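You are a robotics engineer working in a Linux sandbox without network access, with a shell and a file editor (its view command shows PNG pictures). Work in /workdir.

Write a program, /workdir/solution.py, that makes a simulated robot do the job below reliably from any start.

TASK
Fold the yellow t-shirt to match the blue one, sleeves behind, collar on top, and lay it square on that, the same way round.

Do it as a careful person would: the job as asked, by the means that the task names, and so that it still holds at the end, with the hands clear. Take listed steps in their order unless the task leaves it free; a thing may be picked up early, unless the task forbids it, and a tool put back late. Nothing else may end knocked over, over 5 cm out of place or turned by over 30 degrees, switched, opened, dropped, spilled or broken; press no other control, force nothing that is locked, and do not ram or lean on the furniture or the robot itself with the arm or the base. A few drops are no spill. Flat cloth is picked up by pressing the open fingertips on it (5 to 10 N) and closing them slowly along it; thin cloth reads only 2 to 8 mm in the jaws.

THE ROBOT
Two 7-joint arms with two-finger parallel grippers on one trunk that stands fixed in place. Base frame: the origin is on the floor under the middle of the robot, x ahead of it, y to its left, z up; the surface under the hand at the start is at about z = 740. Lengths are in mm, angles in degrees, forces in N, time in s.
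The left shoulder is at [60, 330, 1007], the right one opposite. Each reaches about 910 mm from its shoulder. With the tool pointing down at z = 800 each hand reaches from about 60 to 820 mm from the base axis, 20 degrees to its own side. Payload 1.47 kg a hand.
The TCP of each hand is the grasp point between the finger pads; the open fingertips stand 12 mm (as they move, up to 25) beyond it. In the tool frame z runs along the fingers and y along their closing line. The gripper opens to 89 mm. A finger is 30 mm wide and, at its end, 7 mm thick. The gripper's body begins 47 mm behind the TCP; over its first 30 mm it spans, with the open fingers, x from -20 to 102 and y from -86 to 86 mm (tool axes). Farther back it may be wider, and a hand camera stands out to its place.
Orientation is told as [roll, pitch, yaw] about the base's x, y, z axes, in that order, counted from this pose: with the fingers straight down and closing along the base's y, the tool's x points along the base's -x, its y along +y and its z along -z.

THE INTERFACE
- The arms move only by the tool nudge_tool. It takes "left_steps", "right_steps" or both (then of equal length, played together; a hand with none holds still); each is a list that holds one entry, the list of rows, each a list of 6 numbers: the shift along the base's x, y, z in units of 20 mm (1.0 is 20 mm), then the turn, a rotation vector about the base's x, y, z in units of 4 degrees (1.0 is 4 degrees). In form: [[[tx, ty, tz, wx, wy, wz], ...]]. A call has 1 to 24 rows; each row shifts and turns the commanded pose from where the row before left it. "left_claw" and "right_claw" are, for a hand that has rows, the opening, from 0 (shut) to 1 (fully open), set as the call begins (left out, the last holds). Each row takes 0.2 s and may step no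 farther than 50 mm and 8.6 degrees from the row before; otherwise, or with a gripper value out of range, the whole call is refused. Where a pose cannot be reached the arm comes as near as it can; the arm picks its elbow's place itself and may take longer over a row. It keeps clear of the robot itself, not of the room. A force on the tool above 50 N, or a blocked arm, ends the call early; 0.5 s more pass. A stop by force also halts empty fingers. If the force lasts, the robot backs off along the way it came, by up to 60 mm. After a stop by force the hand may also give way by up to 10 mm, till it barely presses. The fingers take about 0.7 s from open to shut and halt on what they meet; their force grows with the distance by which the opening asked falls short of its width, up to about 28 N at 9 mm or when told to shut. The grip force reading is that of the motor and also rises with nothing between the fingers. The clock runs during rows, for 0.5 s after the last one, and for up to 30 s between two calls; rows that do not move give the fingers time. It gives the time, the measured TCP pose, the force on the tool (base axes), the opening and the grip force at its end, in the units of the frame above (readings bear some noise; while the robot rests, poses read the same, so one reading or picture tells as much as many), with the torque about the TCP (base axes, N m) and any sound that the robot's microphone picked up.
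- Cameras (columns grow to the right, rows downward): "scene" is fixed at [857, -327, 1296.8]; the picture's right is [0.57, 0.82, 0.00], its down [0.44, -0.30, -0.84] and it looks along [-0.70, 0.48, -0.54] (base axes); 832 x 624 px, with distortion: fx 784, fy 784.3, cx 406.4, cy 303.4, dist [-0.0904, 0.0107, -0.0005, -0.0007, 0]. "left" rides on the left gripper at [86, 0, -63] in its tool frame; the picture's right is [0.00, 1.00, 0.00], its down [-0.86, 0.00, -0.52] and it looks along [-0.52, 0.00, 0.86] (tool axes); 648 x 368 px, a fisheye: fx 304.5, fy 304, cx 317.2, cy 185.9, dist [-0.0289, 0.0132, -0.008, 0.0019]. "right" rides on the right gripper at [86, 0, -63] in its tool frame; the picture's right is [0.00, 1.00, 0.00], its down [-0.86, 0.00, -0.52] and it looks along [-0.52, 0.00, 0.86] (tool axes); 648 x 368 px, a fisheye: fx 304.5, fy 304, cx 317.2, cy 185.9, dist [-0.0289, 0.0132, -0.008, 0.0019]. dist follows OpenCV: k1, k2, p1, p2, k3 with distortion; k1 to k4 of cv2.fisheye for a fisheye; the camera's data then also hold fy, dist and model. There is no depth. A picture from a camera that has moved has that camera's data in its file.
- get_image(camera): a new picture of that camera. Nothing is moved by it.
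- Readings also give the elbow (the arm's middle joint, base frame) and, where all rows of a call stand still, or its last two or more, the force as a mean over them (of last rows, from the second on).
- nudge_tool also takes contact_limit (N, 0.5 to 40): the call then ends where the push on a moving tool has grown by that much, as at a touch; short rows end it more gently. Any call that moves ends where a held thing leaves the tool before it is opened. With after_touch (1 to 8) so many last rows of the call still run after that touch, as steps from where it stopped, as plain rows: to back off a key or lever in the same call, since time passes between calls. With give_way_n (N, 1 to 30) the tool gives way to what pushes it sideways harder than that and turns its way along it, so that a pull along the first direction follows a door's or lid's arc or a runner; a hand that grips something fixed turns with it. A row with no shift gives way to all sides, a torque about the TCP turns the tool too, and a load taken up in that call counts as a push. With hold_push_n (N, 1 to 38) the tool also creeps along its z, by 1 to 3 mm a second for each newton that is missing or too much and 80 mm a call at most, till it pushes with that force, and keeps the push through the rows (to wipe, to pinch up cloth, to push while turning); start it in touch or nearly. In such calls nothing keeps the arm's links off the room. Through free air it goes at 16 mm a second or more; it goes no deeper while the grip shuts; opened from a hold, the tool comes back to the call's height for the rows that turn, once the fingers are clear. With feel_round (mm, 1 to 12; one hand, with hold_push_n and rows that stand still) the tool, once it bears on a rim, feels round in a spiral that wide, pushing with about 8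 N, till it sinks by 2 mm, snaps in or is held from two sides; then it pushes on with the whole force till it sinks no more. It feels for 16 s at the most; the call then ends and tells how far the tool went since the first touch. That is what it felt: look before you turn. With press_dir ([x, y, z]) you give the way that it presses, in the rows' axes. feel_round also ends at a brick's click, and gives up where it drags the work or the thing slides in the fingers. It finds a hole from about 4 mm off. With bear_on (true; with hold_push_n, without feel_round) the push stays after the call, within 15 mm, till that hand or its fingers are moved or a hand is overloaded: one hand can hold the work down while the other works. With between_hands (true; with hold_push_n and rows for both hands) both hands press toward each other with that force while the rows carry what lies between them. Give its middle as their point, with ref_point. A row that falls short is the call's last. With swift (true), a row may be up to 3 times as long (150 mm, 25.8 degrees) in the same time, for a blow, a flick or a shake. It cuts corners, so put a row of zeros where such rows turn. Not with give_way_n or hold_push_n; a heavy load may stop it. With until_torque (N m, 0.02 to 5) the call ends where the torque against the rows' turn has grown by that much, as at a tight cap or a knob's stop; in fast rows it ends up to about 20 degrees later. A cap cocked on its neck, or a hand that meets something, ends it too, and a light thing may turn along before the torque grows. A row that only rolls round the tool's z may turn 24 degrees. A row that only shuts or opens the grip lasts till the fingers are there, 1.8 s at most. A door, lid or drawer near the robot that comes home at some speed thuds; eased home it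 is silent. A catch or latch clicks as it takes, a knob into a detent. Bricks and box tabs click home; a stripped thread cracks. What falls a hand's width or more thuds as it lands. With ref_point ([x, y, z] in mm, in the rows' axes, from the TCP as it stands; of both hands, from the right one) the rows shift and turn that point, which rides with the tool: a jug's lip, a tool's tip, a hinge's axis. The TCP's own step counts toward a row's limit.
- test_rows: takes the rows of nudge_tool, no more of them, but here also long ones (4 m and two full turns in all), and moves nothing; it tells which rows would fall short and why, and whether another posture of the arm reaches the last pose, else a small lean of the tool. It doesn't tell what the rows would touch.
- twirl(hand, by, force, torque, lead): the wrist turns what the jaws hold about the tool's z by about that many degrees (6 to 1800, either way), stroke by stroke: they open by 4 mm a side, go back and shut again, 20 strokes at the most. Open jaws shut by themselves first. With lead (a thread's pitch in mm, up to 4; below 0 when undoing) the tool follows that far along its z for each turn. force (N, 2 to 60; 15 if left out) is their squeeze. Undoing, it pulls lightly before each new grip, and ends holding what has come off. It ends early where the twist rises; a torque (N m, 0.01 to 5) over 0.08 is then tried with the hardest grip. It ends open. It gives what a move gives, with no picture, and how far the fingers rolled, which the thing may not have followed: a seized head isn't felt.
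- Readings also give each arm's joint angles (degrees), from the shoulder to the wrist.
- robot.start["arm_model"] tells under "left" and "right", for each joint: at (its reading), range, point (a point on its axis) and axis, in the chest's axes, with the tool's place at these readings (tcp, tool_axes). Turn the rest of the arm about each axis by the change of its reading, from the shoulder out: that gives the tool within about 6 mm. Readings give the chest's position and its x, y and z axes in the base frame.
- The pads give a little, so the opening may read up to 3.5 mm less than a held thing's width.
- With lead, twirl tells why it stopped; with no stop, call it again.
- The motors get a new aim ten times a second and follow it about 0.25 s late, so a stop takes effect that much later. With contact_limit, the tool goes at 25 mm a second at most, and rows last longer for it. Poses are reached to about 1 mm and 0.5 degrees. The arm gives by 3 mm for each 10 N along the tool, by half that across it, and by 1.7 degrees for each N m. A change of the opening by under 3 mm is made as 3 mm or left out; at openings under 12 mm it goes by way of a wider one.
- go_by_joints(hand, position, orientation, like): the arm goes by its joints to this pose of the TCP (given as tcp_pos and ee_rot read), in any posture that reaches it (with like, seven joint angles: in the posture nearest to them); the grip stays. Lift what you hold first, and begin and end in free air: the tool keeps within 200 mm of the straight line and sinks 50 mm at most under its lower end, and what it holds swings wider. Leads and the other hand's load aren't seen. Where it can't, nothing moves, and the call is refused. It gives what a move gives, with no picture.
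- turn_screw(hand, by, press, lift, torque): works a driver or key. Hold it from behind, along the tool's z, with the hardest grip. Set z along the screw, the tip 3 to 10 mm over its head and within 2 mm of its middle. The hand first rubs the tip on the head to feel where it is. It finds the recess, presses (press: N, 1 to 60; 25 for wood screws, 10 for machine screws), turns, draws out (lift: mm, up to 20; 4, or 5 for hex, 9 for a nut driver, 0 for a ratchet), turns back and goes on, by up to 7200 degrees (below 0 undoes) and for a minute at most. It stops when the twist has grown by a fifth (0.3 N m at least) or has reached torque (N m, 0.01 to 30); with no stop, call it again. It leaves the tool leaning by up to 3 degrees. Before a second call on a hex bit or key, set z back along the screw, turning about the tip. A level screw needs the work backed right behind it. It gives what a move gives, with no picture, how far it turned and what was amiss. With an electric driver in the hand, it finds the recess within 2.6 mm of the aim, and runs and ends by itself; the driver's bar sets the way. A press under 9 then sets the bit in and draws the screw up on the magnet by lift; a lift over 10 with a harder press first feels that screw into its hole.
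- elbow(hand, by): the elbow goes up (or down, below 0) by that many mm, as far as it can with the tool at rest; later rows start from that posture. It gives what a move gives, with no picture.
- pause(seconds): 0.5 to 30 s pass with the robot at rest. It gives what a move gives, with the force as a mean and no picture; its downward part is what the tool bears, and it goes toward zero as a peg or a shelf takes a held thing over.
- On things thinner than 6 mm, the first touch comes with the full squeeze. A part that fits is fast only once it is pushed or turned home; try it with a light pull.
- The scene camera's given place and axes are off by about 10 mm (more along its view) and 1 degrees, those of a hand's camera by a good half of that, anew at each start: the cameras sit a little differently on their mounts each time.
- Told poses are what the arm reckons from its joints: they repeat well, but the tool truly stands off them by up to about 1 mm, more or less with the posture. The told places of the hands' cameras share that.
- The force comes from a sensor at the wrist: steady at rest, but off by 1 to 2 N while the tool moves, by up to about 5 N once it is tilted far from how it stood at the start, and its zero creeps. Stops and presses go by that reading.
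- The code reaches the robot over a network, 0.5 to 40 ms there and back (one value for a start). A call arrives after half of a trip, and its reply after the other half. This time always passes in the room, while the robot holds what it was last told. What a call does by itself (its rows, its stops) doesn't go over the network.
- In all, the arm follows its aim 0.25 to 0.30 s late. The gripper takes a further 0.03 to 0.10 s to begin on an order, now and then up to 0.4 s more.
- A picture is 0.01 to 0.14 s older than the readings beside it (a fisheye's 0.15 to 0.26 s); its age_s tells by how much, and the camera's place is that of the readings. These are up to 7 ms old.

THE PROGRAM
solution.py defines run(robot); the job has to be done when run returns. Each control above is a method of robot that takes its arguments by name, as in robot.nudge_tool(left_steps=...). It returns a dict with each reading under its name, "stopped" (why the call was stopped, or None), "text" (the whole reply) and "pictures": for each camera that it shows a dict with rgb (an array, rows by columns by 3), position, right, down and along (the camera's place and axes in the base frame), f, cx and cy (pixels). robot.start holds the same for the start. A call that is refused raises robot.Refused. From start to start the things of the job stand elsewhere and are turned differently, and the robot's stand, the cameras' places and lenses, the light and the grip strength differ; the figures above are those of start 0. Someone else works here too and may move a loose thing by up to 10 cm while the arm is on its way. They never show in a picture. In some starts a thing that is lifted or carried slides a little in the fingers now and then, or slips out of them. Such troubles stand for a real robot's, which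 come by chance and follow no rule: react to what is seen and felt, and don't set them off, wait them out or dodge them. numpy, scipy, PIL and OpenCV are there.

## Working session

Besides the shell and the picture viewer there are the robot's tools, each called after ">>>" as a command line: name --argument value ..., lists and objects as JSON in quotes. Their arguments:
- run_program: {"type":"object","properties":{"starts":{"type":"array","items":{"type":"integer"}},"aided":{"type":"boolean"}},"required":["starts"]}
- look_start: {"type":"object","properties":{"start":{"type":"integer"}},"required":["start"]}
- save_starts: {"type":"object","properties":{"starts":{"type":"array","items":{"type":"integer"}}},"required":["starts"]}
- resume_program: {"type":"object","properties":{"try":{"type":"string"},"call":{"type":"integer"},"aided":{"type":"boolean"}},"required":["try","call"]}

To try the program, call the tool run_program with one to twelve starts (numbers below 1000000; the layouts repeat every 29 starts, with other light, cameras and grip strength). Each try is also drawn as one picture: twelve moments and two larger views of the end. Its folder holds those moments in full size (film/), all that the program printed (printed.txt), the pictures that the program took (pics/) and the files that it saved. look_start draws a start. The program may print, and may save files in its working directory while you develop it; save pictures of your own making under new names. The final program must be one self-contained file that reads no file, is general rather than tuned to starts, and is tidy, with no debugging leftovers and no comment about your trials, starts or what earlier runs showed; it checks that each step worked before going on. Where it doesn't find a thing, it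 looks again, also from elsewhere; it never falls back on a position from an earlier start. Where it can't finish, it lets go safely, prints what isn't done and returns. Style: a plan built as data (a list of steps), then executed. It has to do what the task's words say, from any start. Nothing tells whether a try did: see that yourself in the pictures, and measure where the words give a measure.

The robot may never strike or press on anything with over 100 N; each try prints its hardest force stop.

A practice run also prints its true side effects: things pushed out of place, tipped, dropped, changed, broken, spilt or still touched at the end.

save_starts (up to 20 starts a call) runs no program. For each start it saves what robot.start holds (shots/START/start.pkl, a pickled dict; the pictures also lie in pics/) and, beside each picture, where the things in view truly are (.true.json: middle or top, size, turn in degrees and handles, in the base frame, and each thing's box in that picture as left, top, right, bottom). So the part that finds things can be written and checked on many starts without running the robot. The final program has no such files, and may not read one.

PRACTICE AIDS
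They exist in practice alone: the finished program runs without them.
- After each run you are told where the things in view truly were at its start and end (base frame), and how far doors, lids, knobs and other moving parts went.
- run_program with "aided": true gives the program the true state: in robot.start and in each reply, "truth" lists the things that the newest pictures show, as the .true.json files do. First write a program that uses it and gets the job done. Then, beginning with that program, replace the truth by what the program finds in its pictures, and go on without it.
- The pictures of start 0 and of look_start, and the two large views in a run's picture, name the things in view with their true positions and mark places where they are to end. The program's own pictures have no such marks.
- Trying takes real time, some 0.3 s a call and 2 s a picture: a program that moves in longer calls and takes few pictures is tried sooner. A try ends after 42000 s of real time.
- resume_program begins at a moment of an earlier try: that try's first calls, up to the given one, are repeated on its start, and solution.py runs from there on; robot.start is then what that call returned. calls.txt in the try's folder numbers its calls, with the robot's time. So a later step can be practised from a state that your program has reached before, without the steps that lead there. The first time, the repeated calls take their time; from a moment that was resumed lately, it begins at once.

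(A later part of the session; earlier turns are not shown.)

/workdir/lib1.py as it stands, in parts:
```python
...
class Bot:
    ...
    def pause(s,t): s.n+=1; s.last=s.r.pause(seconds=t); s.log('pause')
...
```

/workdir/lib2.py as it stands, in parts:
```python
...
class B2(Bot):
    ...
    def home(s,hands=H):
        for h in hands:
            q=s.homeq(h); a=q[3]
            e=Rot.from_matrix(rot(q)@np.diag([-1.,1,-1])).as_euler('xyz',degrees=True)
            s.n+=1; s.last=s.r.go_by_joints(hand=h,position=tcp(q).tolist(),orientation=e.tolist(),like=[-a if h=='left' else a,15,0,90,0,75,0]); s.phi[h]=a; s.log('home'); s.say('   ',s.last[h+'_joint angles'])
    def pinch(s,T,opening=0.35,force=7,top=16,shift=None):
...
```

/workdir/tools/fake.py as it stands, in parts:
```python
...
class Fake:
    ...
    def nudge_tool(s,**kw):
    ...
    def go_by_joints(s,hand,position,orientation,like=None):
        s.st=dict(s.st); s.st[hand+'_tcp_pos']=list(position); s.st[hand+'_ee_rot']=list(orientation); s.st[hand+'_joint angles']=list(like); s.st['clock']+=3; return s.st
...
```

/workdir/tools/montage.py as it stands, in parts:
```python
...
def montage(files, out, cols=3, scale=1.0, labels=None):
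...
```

View /workdir/view/s.jpg

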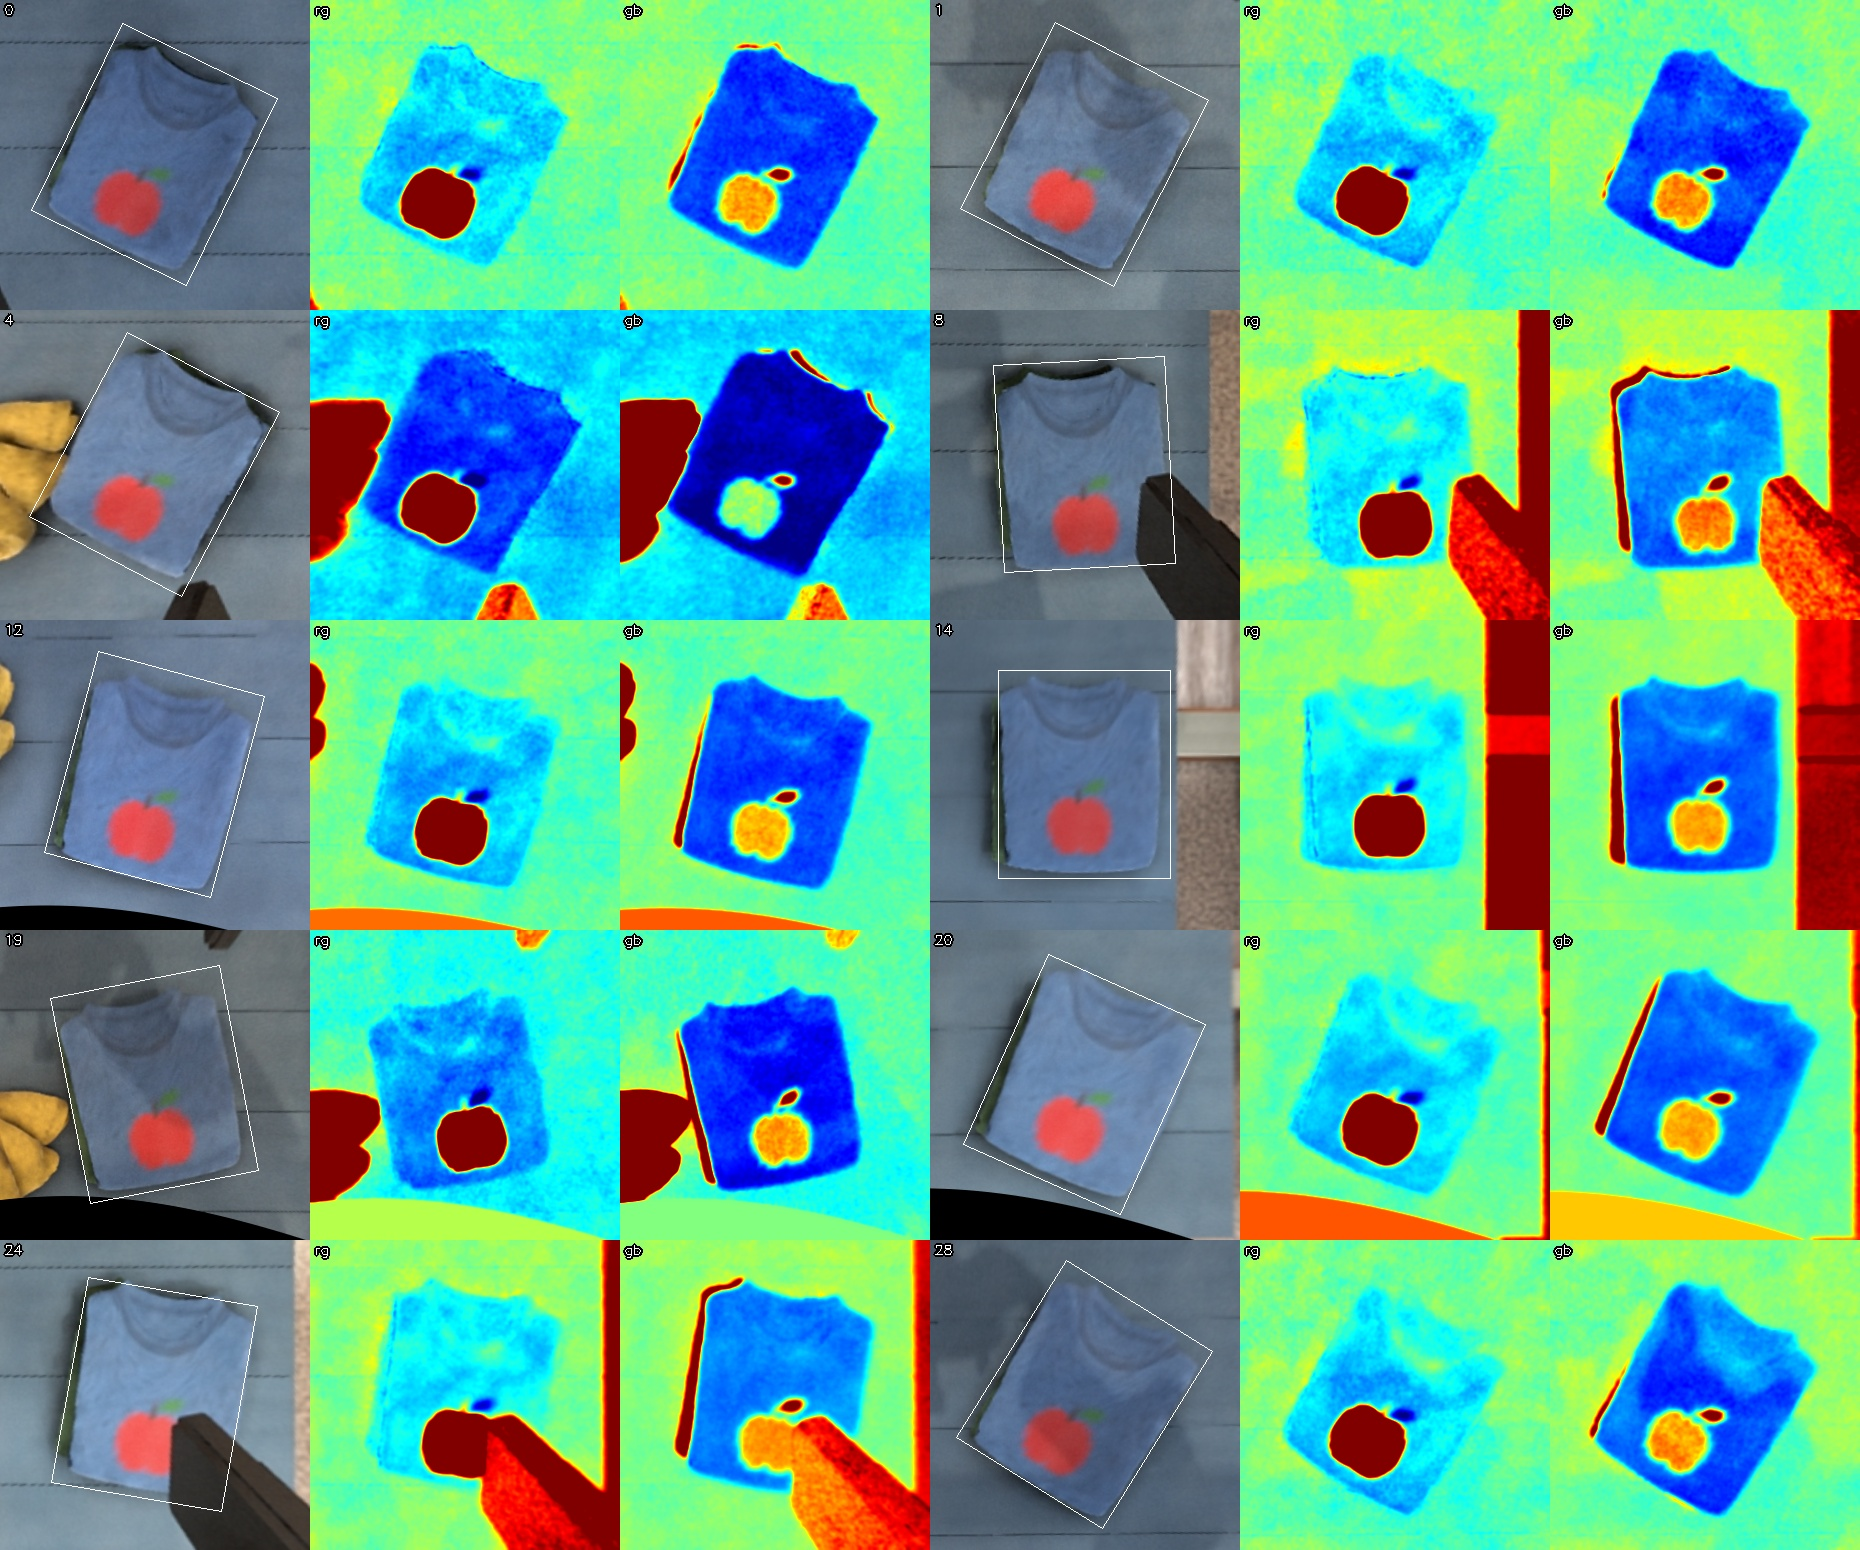

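```bash
mkdir -p /workdir/parts && cd /workdir/parts && cat > 0_head.py <<'EOF'
"""Fold the yellow t-shirt like the blue one and lay it square on that one.

The shirt is spread face down with its collar toward the robot, its sides are
folded in, its hem is folded up, and the packet is lifted by the fold and turned
over onto the pile. Lengths are in mm and angles in degrees, in the base frame.
"""
from collections import namedtuple

import cv2
import numpy as np
from scipy import ndimage
from scipy.optimize import least_squares
from scipy.spatial.transform import Rotation

HANDS = ("left", "right")
SIDE = {"left": 1, "right": -1}
TABLE = 740.0                     # height of the table top
PILE_TOP = TABLE + 40.0


class Mishap(Exception):
    """A step did not work out."""


def unit(angle):
    return np.array([np.cos(np.radians(angle)), np.sin(np.radians(angle))])


def bearing(vector):
    return np.degrees(np.arctan2(vector[1], vector[0]))


def wrap(angle, period=360):
    return (angle + period / 2) % period - period / 2


def norm(vectors):
    return np.linalg.norm(vectors, axis=-1)


class Frame(namedtuple("Frame", "origin angle")):
    """A place on the table, with an axis and a cross axis to the left of it."""

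    def at(self, along, across=0.0):
        return (self.origin + np.multiply.outer(along, unit(self.angle))
                + np.multiply.outer(across, unit(self.angle + 90)))

    def local(self, points):
        return (points - self.origin) @ np.array([unit(self.angle), unit(self.angle + 90)]).T
EOF
cat > 1_motion.py <<'EOF'
# ---------------------------------------------------------------- postures
# A pose is [x, y, z, heading, lean x, lean y]: the fingertips' place, the way
# that the hand's camera side faces, and the way and angle by which the fingers
# lean from straight down. An aim is a pose and how freely its heading, its
# pitch (lean along the heading) and its roll (lean across it) may give.

SHOULDER = {hand: np.array([60.0, 330.0 * SIDE[hand], 1007.0]) for hand in HANDS}
TIP, WRIST, WRIST_OFFSET = 24.5, 271.3, 76.0   # from the tips: TCP, wrist joint
UPPER_ARM, FOREARM = 297.7, 351.2
SHORTEST, LONGEST = 245.0, 628.0               # usable span, shoulder to wrist
LOOSE, PINCHING, FIRM = (45, 35, 35), (14, 25, 6), (4, 4, 4)
HAND_BALLS = np.array([(0, 0, -20, 22), (0, 42, -70, 24), (0, -42, -70, 24),
                       (0, 18, -120, 42), (0, -18, -120, 42), (0, 0, -170, 46),
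                       (86, 0, -87, 28), (-68, 0, -130, 32), (0, 0, -225, 48),
                       (0, 0, -271, 54)], float)
RADII = np.r_[HAND_BALLS[:, 3], 58, 58, 58, 68, 65]
COLUMNS = np.array([(60, y, z) for y in (-330, 330) for z in (790, 890, 990)], float)


def aim(point, z, heading, lean=(0, 0), slack=LOOSE):
    return np.r_[point[:2], z, heading, lean, slack].astype(float)


def raised(pose, height, slack=LOOSE):
    return aim(pose, pose[2] + height, pose[3], pose[4:6], slack)


def azimuth(hand, point):
    return bearing(point[:2] - SHOULDER[hand][:2])


def easiest(hand, point, heading):
    """Of the two headings with the same closing line, the one nearer to outward."""
    outward = azimuth(hand, point)
    return outward + wrap(heading - outward, 180)


def tool_axes(pose):
    c, s = unit(pose[3])
    lean = cv2.Rodrigues(np.radians([pose[5], -pose[4], 0.0]))[0]
    return lean @ np.array([[c, s, 0], [s, -c, 0], [0, 0, -1]])


def arm_shape(hand, pose):
    """The span from shoulder to wrist, and the centres of balls that cover the arm."""
    axes, shoulder = tool_axes(pose), SHOULDER[hand]
    reach = pose[:3] - WRIST * axes[:, 2] - shoulder
    aside = reach - (reach @ axes[:, 2]) * axes[:, 2]
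    reach = reach - aside * min(1.0, WRIST_OFFSET / (norm(aside) + 1e-6))
    span = norm(reach)
    along = min((span ** 2 + UPPER_ARM ** 2 - FOREARM ** 2) / (2 * span), UPPER_ARM)
    up = np.array([0, 0, 1.0]) - reach * reach[2] / span ** 2
    elbow = reach * along / span + up / norm(up) * np.sqrt(max(UPPER_ARM ** 2 - along ** 2, 0))
    links = [reach + (elbow - reach) * part for part in (0, 0.3, 0.65, 1)] + [elbow / 2]
    return span, np.vstack([pose[:3] + HAND_BALLS[:, :3] @ axes.T, shoulder + links])


def posture(aims, poses, longest=LONGEST, wall=1e4):
    """Poses at the aims' places, turned as little as reach and clearance need."""
    moving = list(aims)
    resting = {hand: arm_shape(hand, poses[hand])[1] for hand in HANDS if hand not in aims}
    before = np.concatenate([poses[hand][3:6] for hand in moving])

    def faults(turns):
        balls, terms = dict(resting), [(turns - before) / 150]
        for hand, turn in zip(moving, turns.reshape(-1, 3)):
            wish = aims[hand]
            span, centres = arm_shape(hand, np.r_[wish[:3], turn])
            balls[hand], body, radii = centres, centres[1:10], RADII[1:10]
            lean = turn[1:] - wish[4:6]
            off = [turn[0] - wish[3], lean @ unit(turn[0]), lean @ unit(turn[0] + 90)]
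            limits = np.r_[span - longest, SHORTEST - span,
                           abs(turn[0] - azimuth(hand, wish)) - 135,
                           TABLE + 12 + radii - body[:, 2], body[:, 0] + radii + 25 - wall,
                           (radii[:, None] + 90 - norm(body[:, None] - COLUMNS)).max(1)]
            terms += [off / wish[6:], np.maximum(limits, 0) / 1.5]
        gaps = norm(balls["left"][:, None] - balls["right"]) - RADII[:, None] - RADII
        return np.concatenate(terms + [np.maximum(18 - gaps, 0).ravel() / 2.5])

    wished = np.concatenate([aims[hand][3:6] for hand in moving])
    fit = least_squares(faults, (wished + before) / 2, xtol=1e-3, ftol=1e-3, max_nfev=40)
    found = {hand: np.r_[aims[hand][:3], turn] for hand, turn in zip(moving, fit.x.reshape(-1, 3))}
    return {**poses, **found}


def rows_between(start, end, count):
    poses = np.linspace(start, end, count + 1)
    axes = np.array([tool_axes(pose) for pose in poses])
    turns = Rotation.from_matrix(axes[1:] @ axes[:-1].transpose(0, 2, 1)).as_rotvec(degrees=True)
    return np.c_[np.diff(poses[:, :3] - TIP * axes[:, :, 2], axis=0) / 20, turns / 4]


# ------------------------------------------------------------------ moving

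class Arms:
    """Both arms: planned moves, pinching and letting go."""

    def __init__(self, robot):
        self.robot = robot
        self.reading = robot.pause(seconds=0.5)
        self.holding = ()
        self.wall = 1e4

    def poses(self):
        found = {}
        for hand in HANDS:
            turn = Rotation.from_euler("xyz", self.reading[hand + "_ee_rot"], degrees=True)
            camera, fingers = turn.apply([[-1, 0, 0], [0, 0, -1]])
            tips = self.reading[hand + "_tcp_pos"] + TIP * fingers
            lean = unit(bearing(fingers)) * np.degrees(np.arccos(np.clip(-fingers[2], -1, 1)))
            upright = Rotation.from_rotvec([-lean[1], lean[0], 0], degrees=True).apply(camera)
            outward = azimuth(hand, tips)
            found[hand] = np.r_[tips, outward + wrap(bearing(upright) - outward), lean]
        return found

    def send(self, rows, claw=None, **options):
        for hand in rows:
            options[hand + "_steps"] = [np.asarray(rows[hand], float).tolist()]
            if claw is not None:
                options[hand + "_claw"] = claw
        self.reading = self.robot.nudge_tool(**options)

    def stay(self, hands, count=1, **options):
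        self.send({hand: np.zeros((count, 6)) for hand in hands}, **options)

    def check_grip(self):
        for hand in self.holding:
            if self.reading[hand + "_grip_width"] < 0.9:
                raise Mishap(f"the {hand} hand has no hold of the cloth")

    def plan(self, path, longest):
        """Postures along a list of {hand: aim}, each with the index of the aim ahead."""
        poses = self.poses()
        last = {hand: np.r_[poses[hand], wish[6:]] for hand, wish in path[0].items()}
        planned = [(0, poses)]
        for index, aims in enumerate(path):
            aims = {hand: wish.copy() for hand, wish in aims.items()}
            for hand, wish in aims.items():
                wish[3] = azimuth(hand, wish) + wrap(wish[3] - azimuth(hand, wish))
            count = int(max(norm(aims[hand][:3] - last[hand][:3]) for hand in aims) // 130) + 1
            for part in np.arange(1, count + 1) / count:
                between = {hand: last[hand] + (aims[hand] - last[hand]) * part for hand in aims}
                poses = posture(between, poses, longest, self.wall)
                planned.append((index, poses))
            last = aims
        return planned

    def play(self, planned, hands, step, settle, options):
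        """Run planned postures; if an arm falls short, give the index of the aim ahead."""
        turn = 24 if options.get("swift") else 8.2
        rows, ahead, places = [], [], []
        for (_, start), (index, end) in zip(planned, planned[1:]):
            count = 1
            while True:
                leg = np.stack([rows_between(start[hand], end[hand], count) for hand in hands], 1)
                if norm(leg[..., :3]).max() * 20 <= step and norm(leg[..., 3:]).max() * 4 <= turn:
                    break
                count += 1
            rows += list(leg)
            ahead += [index] * count
            places += list(np.linspace([start[hand][:3] for hand in hands],
                                       [end[hand][:3] for hand in hands], count + 1)[1:])
        rows = np.array(rows + [0 * rows[0]] * settle)
        for first in range(0, len(rows), 24):
            self.send(dict(zip(hands, rows[first:first + 24].transpose(1, 0, 2))), **options)
            self.check_grip()
            if self.reading["stopped"]:
                if "contact_limit" in options:
                    return None
                raise Mishap(f"a move was stopped: {self.reading['stopped']}")
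            if any("out of reach" in key for key in self.reading):
                misses = norm(places - np.array([self.poses()[hand][:3] for hand in hands])).max(1)
                first = min(first, len(ahead) - 1)
                return ahead[first + misses[first:first + 24].argmin()] if misses[-1] > 6 else None
        return None

    def move(self, path, step=46, settle=0, **options):
        """Follow a list of {hand: aim}. Where an arm falls short, plan the rest more modestly."""
        hands = list(path[0])
        for attempt in range(4):
            ahead = self.play(self.plan(path, LONGEST - 8 * attempt), hands, step, settle, options)
            if ahead is None:
                return
            path = path[min(ahead + (attempt > 0), len(path) - 1):]
        if max(norm(self.poses()[hand][:3] - path[-1][hand][:3]) for hand in hands) > 25:
            raise Mishap("a place is out of reach")

    def rest(self):
        """Take each hand to its own side, with the arm untwisted."""
        poses = self.poses()
        if min(pose[2] for pose in poses.values()) < TABLE + 130:
            self.move([{hand: raised(pose, max(TABLE + 150 - pose[2], 0))
                        for hand, pose in poses.items()}])
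        for hand in sorted(HANDS, key=lambda hand: poses[hand][0]):
            place = np.array([520.0, 560.0 * SIDE[hand], 1000.0])
            outward = azimuth(hand, place)
            self.reading = self.robot.go_by_joints(
                hand=hand, position=(place + [0, 0, TIP]).tolist(),
                orientation=[0.0, 0.0, float(wrap(outward + 180))],
                like=[-SIDE[hand] * outward, 15, 0, 90, 0, 75, 0])

    def hover(self, aims, opening):
        """Bring the open hands over the aims; give the poses in which the tips touch there."""
        level = posture(aims, {**self.poses(), **{hand: aims[hand][:6] for hand in aims}},
                        LONGEST - 4, self.wall)
        touch = {}
        for hand in aims:
            pose = level[hand]
            pitch, roll = pose[4:] @ unit(pose[3]), pose[4:] @ unit(pose[3] + 90)
            corner = np.abs(np.sin(np.radians([pitch, roll]))) @ [14.7, 44.5 * opening + 7]
            touch[hand] = pose + np.r_[unit(pose[3]) * np.clip(pitch * 0.3, -5, 5), corner, 0, 0, 0]
        self.move([{hand: raised(pose, 120, PINCHING) for hand, pose in touch.items()}],
                  claw=opening, settle=1)
        return touch

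    def pinch(self, touch, thickness):
        """Press the open fingertips on the cloth and close them along it."""
        self.move([{hand: raised(pose, thickness + gap, FIRM) for hand, pose in touch.items()}
                   for gap in (25, 0)])
        press = dict(hold_push_n=7, press_dir=[0, 0, -1])
        for _ in range(4):
            self.stay(touch, 3, **press)
            if min(self.reading[hand + "_ft_force"][2] for hand in touch) > 2.5:
                break
        self.stay(touch, 2, claw=0, **press)
        self.holding = tuple(touch)
        self.check_grip()
        return self.poses()

    def release(self, opening=0.25, back=35):
        """Open a little and draw the fingers off the cloth lengthwise."""
        hands, self.holding = self.holding, ()
        self.stay(hands, claw=opening)
        clear = {hand: pose - np.r_[back * tool_axes(pose)[:, 2], 0, 0, 0]
                 for hand, pose in self.poses().items() if hand in hands}
        self.move([{hand: raised(pose, 0, FIRM) for hand, pose in clear.items()},
                   {hand: raised(pose, 110) for hand, pose in clear.items()}], step=35)
EOF
cat > 2_vision.py <<'EOF'
# ------------------------------------------------------------------ seeing
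# Pictures are resampled onto a level grid: rows run along x, columns along y.

CELL = 1.5
GRID = np.stack(np.meshgrid(np.arange(130, 1040, CELL), np.arange(-700, 850, CELL),
                            indexing="ij"), -1).astype(np.float32)
Overhead = namedtuple("Overhead", "rgb seen red green")   # red, green: log R/G, log G/B


def to_place(cells):
    return GRID[0, 0] + np.asarray(cells, float) * CELL


def to_cell(places):
    return (np.asarray(places) - GRID[0, 0]) / CELL


def disc(radius):
    return cv2.getStructuringElement(cv2.MORPH_ELLIPSE, (2 * int(radius / CELL) + 1,) * 2)


def filled(polygon):
    cells = np.round(to_cell(polygon)[:, ::-1]).astype(np.int32)
    return cv2.fillPoly(np.zeros(GRID.shape[:2], np.uint8), [cells], 1) > 0


def largest_outline(mask):
    """The outline of the largest patch, as places 2 mm apart, or None."""
    mask = cv2.morphologyEx(mask.astype(np.uint8), cv2.MORPH_OPEN, disc(3))
    mask = cv2.morphologyEx(mask, cv2.MORPH_CLOSE, disc(4.5))
    contours = cv2.findContours(mask, cv2.RETR_EXTERNAL, cv2.CHAIN_APPROX_NONE)[0]
    contour = max(contours, key=cv2.contourArea, default=None)
    if contour is None or cv2.contourArea(contour) * CELL ** 2 < 8000:
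        return None
    line = ndimage.gaussian_filter1d(to_place(contour[:, 0, ::-1]), 1.5, axis=0, mode="wrap")
    return resampled(line, 2.0)


def resampled(polygon, spacing):
    closed = np.vstack([polygon, polygon[:1]])
    run = np.r_[0, np.cumsum(norm(np.diff(closed, axis=0)))]
    return np.c_[tuple(np.interp(np.arange(0, run[-1], spacing), run, part) for part in closed.T)]


def camera_axes(picture):
    return np.array([picture["right"], picture["down"], picture["along"]]).T


def overhead(picture, height):
    """What a hand's camera shows of the level at this height, without its own fingers."""
    offset = np.dstack([GRID, np.full(GRID.shape[:2], height)]) - picture["position"]
    x, y, z = np.moveaxis((offset @ camera_axes(picture)).astype(np.float32), -1, 0)
    radius = np.hypot(x, y) + 1e-6
    angle = np.arctan2(radius, z)
    scale = angle * np.polyval(np.r_[picture["dist"][::-1], 1], angle ** 2) / radius
    column = (picture["f"] * x * scale + picture["cx"]).astype(np.float32)
    row = (picture["fy"] * y * scale + picture["cy"]).astype(np.float32)
    rows, columns = picture["rgb"].shape[:2]
    middle = np.abs(column - columns / 2)
    fingers = (row > 0.62 * rows) & (np.abs(middle - picture["fingers"]) < 45 + (row - 0.62 * rows))
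    seen = (angle < 1.0) & (row > 1) & (row < rows - 2) & (middle < columns / 2 - 2) & ~fingers
    rgb = cv2.remap(picture["rgb"], column, row, cv2.INTER_LINEAR).astype(np.float32)
    logs = np.log(cv2.GaussianBlur(rgb, (0, 0), 0.8) + 4)
    return Overhead(rgb, seen, logs[..., 0] - logs[..., 1], logs[..., 1] - logs[..., 2])


def matching_places(first, second, half=12, search=24):
    """Pairs of cells that show the same patch in two (texture, seen) views."""
    (a, seen_a), (b, seen_b), edge = first, second, half + search
    both = (seen_a & seen_b).astype(np.uint8)
    both[:edge] = both[-edge:] = both[:, :edge] = both[:, -edge:] = 0
    features = cv2.goodFeaturesToTrack(a[..., 0].copy(), 90, 0.01, 10, mask=both, blockSize=11)
    for j, i in [] if features is None else features.reshape(-1, 2).astype(int):
        score = cv2.matchTemplate(b[i - edge:i + edge + 1, j - edge:j + edge + 1],
                                  a[i - half:i + half + 1, j - half:j + half + 1],
                                  cv2.TM_CCOEFF_NORMED)
        m, n = np.unravel_index(score.argmax(), score.shape)
        best = score[m, n]
        if best < 0.8 or not (0 < m < 2 * search and 0 < n < 2 * search):
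            continue
        peak = [(low - high) / (2 * (low + high - 2 * best) - 1e-9)
                for low, _, high in (score[m - 1:m + 2, n], score[m, n - 1:n + 2])]
        score[max(m - 3, 0):m + 4, max(n - 3, 0):n + 4] = -1
        if score.max() < best - 0.06:
            yield (i, j), (i + m - search + peak[0], j + n - search + peak[1])


def mount_errors(pictures, height=TABLE + 15):
    """How each camera truly sits: the shift and turn that make matching rays meet."""
    views = []
    for picture in pictures:
        view = overhead(picture, height)
        logs = np.log(cv2.GaussianBlur(view.rgb, (0, 0), 1) + 12)
        views.append((logs - cv2.GaussianBlur(logs, (0, 0), 10),
                      cv2.erode(view.seen.astype(np.uint8), disc(22)) > 0))
    matches = [((a, b), cells) for a in range(len(views)) for b in range(a)
               for cells in matching_places(views[a], views[b])]
    if len(matches) < 60:
        raise Mishap("the pictures have too little in common")
    shots, cells = (np.array(part) for part in zip(*matches))
    eyes = np.array([picture["position"] for picture in pictures])[shots]
    axes = np.array([camera_axes(picture) for picture in pictures])[shots]
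    owner = np.array([HANDS.index(picture["hand"]) for picture in pictures])[shots]
    rays = np.dstack([to_place(cells), np.full(shots.shape, height)]) - eyes
    rays = np.einsum("nsji,nsj->nsi", axes, rays)
    usual = np.array([4, 4, 4] + [np.radians(0.5)] * 3)

    def gaps(errors):
        errors = errors.reshape(2, 6) * usual
        turns = Rotation.from_rotvec(errors[:, 3:]).as_matrix()[owner]
        starts = eyes + np.einsum("nsij,nsj->nsi", axes, errors[owner, :3])
        ways = np.einsum("nsij,nsj->nsi", axes @ turns, rays)
        across = np.cross(ways[:, 0], ways[:, 1])
        return np.sum((starts[:, 1] - starts[:, 0]) * across, 1) / (norm(across) + 1e-9)

    errors = np.zeros(12)
    for scale in (6, 2, 1):
        errors = least_squares(lambda e: np.r_[gaps(e) / scale, e], errors, loss="cauchy").x
    return dict(zip(HANDS, errors.reshape(2, 6) * usual))


def corrected(picture, error):
    axes = camera_axes(picture)
    right, down, along = (axes @ Rotation.from_rotvec(error[3:]).as_matrix()).T
    return {**picture, "position": picture["position"] + axes @ error[:3],
            "right": right, "down": down, "along": along}


def agreed(masks, views, share):
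    """Where more than this share of the views that see a cell have it in their mask."""
    votes = sum((mask & view.seen).astype(int) for mask, view in zip(masks, views))
    return votes > share * sum(view.seen.astype(int) for view in views)


def is_yellow(view, tint):
    return (view.green - tint[1] > 0.48) & (view.red - tint[0] > 0.1)


def is_blue(view, tint):
    return view.green - tint[1] < -0.08


def is_print(view, tint):
    return (view.red - tint[0] > 0.7) & (view.green - tint[1] < 0.45)


def table_bounds(views, tints):
    """The near, far, right and left edges of the table."""
    top = agreed([(np.abs(view.red - tint[0]) < 0.12) & (np.abs(view.green - tint[1]) < 0.12)
                  for view, tint in zip(views, tints)], views, 0.5)
    outline = largest_outline(cv2.morphologyEx(top.astype(np.uint8), cv2.MORPH_OPEN, disc(15)))
    if outline is None:
        raise Mishap("the table is not to be seen")
    top = filled(cv2.convexHull(outline.astype(np.float32))[:, 0])
    rows, columns = (np.flatnonzero(count > 0.55 * count.max()) for count in (top.sum(1), top.sum(0)))
    (near, right), (far, left) = to_place([(rows[0], columns[0]), (rows[-1], columns[-1])])
    return near, far, right, left


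def box_of(outline, toward):
    """The frame and size (length, width) of a boxy outline, its axis nearest to a bearing."""
    def spread(angle):
        local = Frame(outline.mean(0), angle).local(outline)
        low, high = np.percentile(local, [6, 94], axis=0)
        return np.minimum(np.abs(np.c_[local - low, local - high]).min(1), 6).mean()

    frame = Frame(outline.mean(0), min(toward + np.arange(-40, 40.1, 0.5), key=spread))
    local = frame.local(outline)
    low, high = local.min(0), local.max(0)
    low[1], high[1] = np.percentile(local[:, 1], [8, 92])
    return Frame(frame.at(*(low + high) / 2), frame.angle), high - low


def rectangle(frame, size, margin=0.0):
    corners = np.array([(1, 1), (1, -1), (-1, -1), (-1, 1)]) * (np.asarray(size) / 2 + margin)
    return frame.at(*corners.T)


# ----------------------------------------------------------- reading the shirt
# Half of the spread shirt: (way from the collar end, half width).

HALF_SHIRT = np.array([(12, 0), (0, 46), (18, 56), (38, 88), (68, 120), (118, 148),
                       (163, 172), (188, 152), (215, 150), (430, 160), (430, 0)], float)
LENGTH, HEM = 430.0, 320.0
SHIRT = resampled(np.vstack([HALF_SHIRT, HALF_SHIRT[-2:0:-1] * [1, -1]]), 8.0)
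IS_SLEEVE = (SHIRT[:, 0] > 60) & (SHIRT[:, 0] < 215)
IS_HEM = SHIRT[:, 0] > LENGTH - 1
Corner = namedtuple("Corner", "place outward angle")


class Cloth:
    """The yellow shirt as seen from above."""

    def __init__(self, outline, print_mask):
        self.outline = outline
        self.mask = filled(outline)
        self.middle = to_place(ndimage.center_of_mass(self.mask))
        self.area = self.mask.sum() * CELL ** 2
        self.print = print_mask & self.mask
        self.face_up = self.print.sum() * CELL ** 2 > 300
        inside, outside = (cv2.distanceTransform(part.astype(np.uint8), cv2.DIST_L2, 5)
                           for part in (self.mask, ~self.mask))
        self.depths = (inside - outside) * CELL

    def depth(self, places):
        """How far places lie inside the outline."""
        return ndimage.map_coordinates(self.depths, to_cell(places).T, order=1, mode="nearest")

    def corners(self, arm=14):
        line = self.outline
        back, on = np.roll(line, arm, 0) - line, np.roll(line, -arm, 0) - line
        angles = np.degrees(np.arccos(np.clip(np.sum(back * on, 1) / norm(back) / norm(on), -1, 1)))
        angles[self.depth(line + (back + on) / 2) < 0] = 180
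        sharpest = ndimage.minimum_filter1d(angles, 2 * arm + 1, mode="wrap") == angles
        return [Corner(line[i], bearing(-back[i] / norm(back[i]) - on[i] / norm(on[i])), angles[i])
                for i in np.flatnonzero(sharpest & (angles < 150))]

    def fitted(self, frame, points, weights):
        """The frame nearby in which these points lie best on the outline, and their misses."""
        def misses(shift):
            return self.depth(Frame(frame.origin + shift[:2], frame.angle + shift[2]).at(*points.T))

        shift = least_squares(lambda shift: misses(shift) * weights, np.full(3, 0.5), loss="soft_l1",
                              f_scale=3, diff_step=0.05, max_nfev=30).x
        return Frame(frame.origin + shift[:2], frame.angle + shift[2]), misses(shift)

    def as_spread(self):
        """The frame (collar end, toward the hem) of the best fitting spread shirt, and its misses."""
        weights = np.where(IS_SLEEVE | IS_HEM, 0.3, 1.0)
        guesses = [Frame(self.middle - unit(angle) * 0.55 * LENGTH, angle) for angle in range(0, 360, 10)]
        guesses.sort(key=lambda frame: np.abs(self.depth(frame.at(*SHIRT.T)) * weights).mean())
        return min((self.fitted(frame, SHIRT, weights) for frame in guesses[:6]),
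                   key=lambda fit: np.abs(fit[1] * weights).mean())

    def hem(self):
        """The two corners that look most like the hem's, and by how much its shape is missed."""
        shape = SHIRT[SHIRT[:, 0] > LENGTH - 170] - [LENGTH, 0]
        best = None, np.inf
        for first in self.corners():
            for second in self.corners():
                span = norm(first.place - second.place)
                frame = Frame((first.place + second.place) / 2, bearing(first.place - second.place) - 90)
                if 0.82 < span / HEM < 1.1 and frame.local(self.middle)[0] < -60:
                    miss = np.abs(self.depth(frame.at(*(shape * [1, span / HEM]).T))).mean()
                    if miss < best[1]:
                        best = (first, second), miss
        return best

    def edge(self, frame, along, side):
        """How far the cloth extends to one side of a frame's axis at this way along it."""
        across = np.arange(0, 260.0)
        inside = np.flatnonzero(self.depth(frame.at(np.full(len(across), along), side * across)) > 0)
        if not len(inside):
            raise Mishap("the shirt is not where it was laid")
        return across[inside[-1]]
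EOF
cd .. && cat > build.py <<'EOF'
import glob
src='\n\n'.join(open(f).read().rstrip('\n')+'\n' for f in sorted(glob.glob('/workdir/parts/[0-9]_*.py')))
open('/workdir/main.py','w').write(src)
EOF
python3 build.py && cat > exp/t_vis.py <<'EOF'
import sys,glob,json,time; sys.path[:0]=['/workdir','/workdir/tools']
from main import *; import cam; from montage import montage
def load(f):
    p=cam.load(f); p['hand']='left' if 'left' in f else 'right'; p['fingers']=125; p['position']=np.array(p['position']); p['dist']=np.array(p['dist']); return p
if __name__=='__main__':
  ims=[]
  for st in (0,4,8,17,18,24):
    P=[load(f) for f in sorted(glob.glob(f'runs/007_start{st}/pics/*.png')) if 'scene' not in f and '000' not in f][:10]
    t=time.time(); E=mount_errors(P); print(st,{h:np.round(e*[1,1,1,57,57,57],1).tolist() for h,e in E.items()},round(time.time()-t,1))
    P=[corrected(p,E[p['hand']]) for p in P]; V=[overhead(p,TABLE) for p in P]
    core=filled(np.array([(400,-250),(700,-250),(700,350),(400,350)]))
    T={h:np.median(np.vstack([np.c_[v.red[v.seen&core],v.green[v.seen&core]] for v,p in zip(V,P) if p['hand']==h]),0) for h in HANDS}
    print('  tint',T,np.round(table_bounds(V,[T[p['hand']] for p in P])))
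    b=[t for f in glob.glob(f'shots/{st}/pics/*.true.json') for t in json.load(open(f))['things'] if 'blue' in t['name']][0]
    for p in P:
        v=overhead(p,TABLE+34); t=T[p['hand']]
        if not v.seen[filled(rectangle(Frame(np.array(b['centre'][:2]),b['yaw']+90),(229,189),10))].all(): continue
        o=largest_outline((is_blue(v,t)|is_print(v,t))&v.seen); f,s=box_of(o,0)
        print('  pile',p['hand'],np.round(p['position']-[*b['centre'][:2],0]),np.round(Frame(np.array(b['centre'][:2]),b['yaw']+90).local(f.origin)),round(f.angle-b['yaw']-90,1),np.round(s))
    v=V[1]; ims.append(cv2.resize((v.rgb*(0.4+0.6*v.seen[...,None])).astype('u1')[::-1,::-1,::-1],None,fx=.6,fy=.6))
  montage(ims,'view/s.jpg',3,1,['']*6)
EOF
python3 exp/t_vis.py
```

```text
0 {'left': [3.2, -0.6, 10.8, -0.0, -0.1, 0.5], 'right': [1.8, 3.4, -3.5, 0.5, -0.0, -0.1]} 5.5
  tint {'left': array([-0.17508888, -0.13831067], dtype=float32), 'right': array([-0.16282034, -0.14989328], dtype=float32)} [ 302.  940. -492.  486.]
  pile left [ -15.  546. 1282.] [-6.  1.] 1.0 [215. 176.]
  pile left [-138.  508. 1111.] [-15.   2.] 0.5 [208. 172.]
  pile right [ -16.   15. 1241.] [-2.  2.] -1.0 [219. 177.]
4 {'left': [2.5, -1.6, -10.1, -0.3, -0.4, 0.1], 'right': [1.7, 5.7, 4.5, 0.1, -0.2, -0.1]} 5.3
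  tint {'left': array([-0.10686707, -0.0556705 ], dtype=float32), 'right': array([-0.10654211, -0.07365322], dtype=float32)} [ 352.  985. -242.  726.]
  pile left [ -32.  298. 1302.] [-3. -2.] 2.5 [219. 176.]
  pile right [ -29. -231. 1286.] [ 1. -1.] -2.0 [222. 180.]
  pile left [-161.  261. 1130.] [-6. -2.] 2.0 [214. 173.]
  pile right [-156. -235. 1114.] [-2. -1.] -2.5 [217. 182.]
8 {'left': [2.4, 2.0, 5.8, 0.0, -0.1, -0.2], 'right': [-1.0, -2.9, -0.1, 0.3, 0.4, -0.3]} 5.3
  tint {'left': array([-0.05450964, -0.03789997], dtype=float32), 'right': array([-0.12855673, -0.06949949], dtype=float32)} [ 252.  889. -542.  434.]
  pile right [  48.  154. 1239.] [-1. -1.] 2.0 [218. 175.]
17 {'left': [-3.1, 3.1, -4.5, 0.3, -0.2, 0.1], 'right': [-6.5, 1.1, -7.9, -0.1, -0.1, -0.4]} 5.0
  tint {'left': array([-0.19417453, -0.17786694], dtype=float32), 'right': array([-0.09723687, -0.11887789], dtype=float32)} [ 196.  840. -194.  785.]
  pile left [  81.  296. 1295.] [-3. -3.] 2.0 [222. 177.]
  pile right [  73. -237. 1298.] [-4.  3.] -1.0 [222. 183.]
18 {'left': [-0.9, -5.2, -6.9, -0.4, 0.6, 0.0], 'right': [2.0, 1.9, -13.8, 0.0, -0.3, 0.1]} 5.5
  tint {'left': array([-0.10458183, -0.07491159], dtype=float32), 'right': array([-0.13216591, -0.08106995], dtype=float32)} [ 302.  938. -594.  382.]
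  pile right [ -83.  105. 1251.] [-2. -1.] 1.0 [220. 176.]
24 {'left': [0.2, -2.4, -4.1, -0.9, -0.7, 0.3], 'right': [10.2, 11.9, 5.7, 0.5, -1.4, 0.0]} 5.3
  tint {'left': array([-0.17122316, -0.10760403], dtype=float32), 'right': array([-0.14822984, -0.06924772], dtype=float32)} [ 298.  942. -596.  386.]
```

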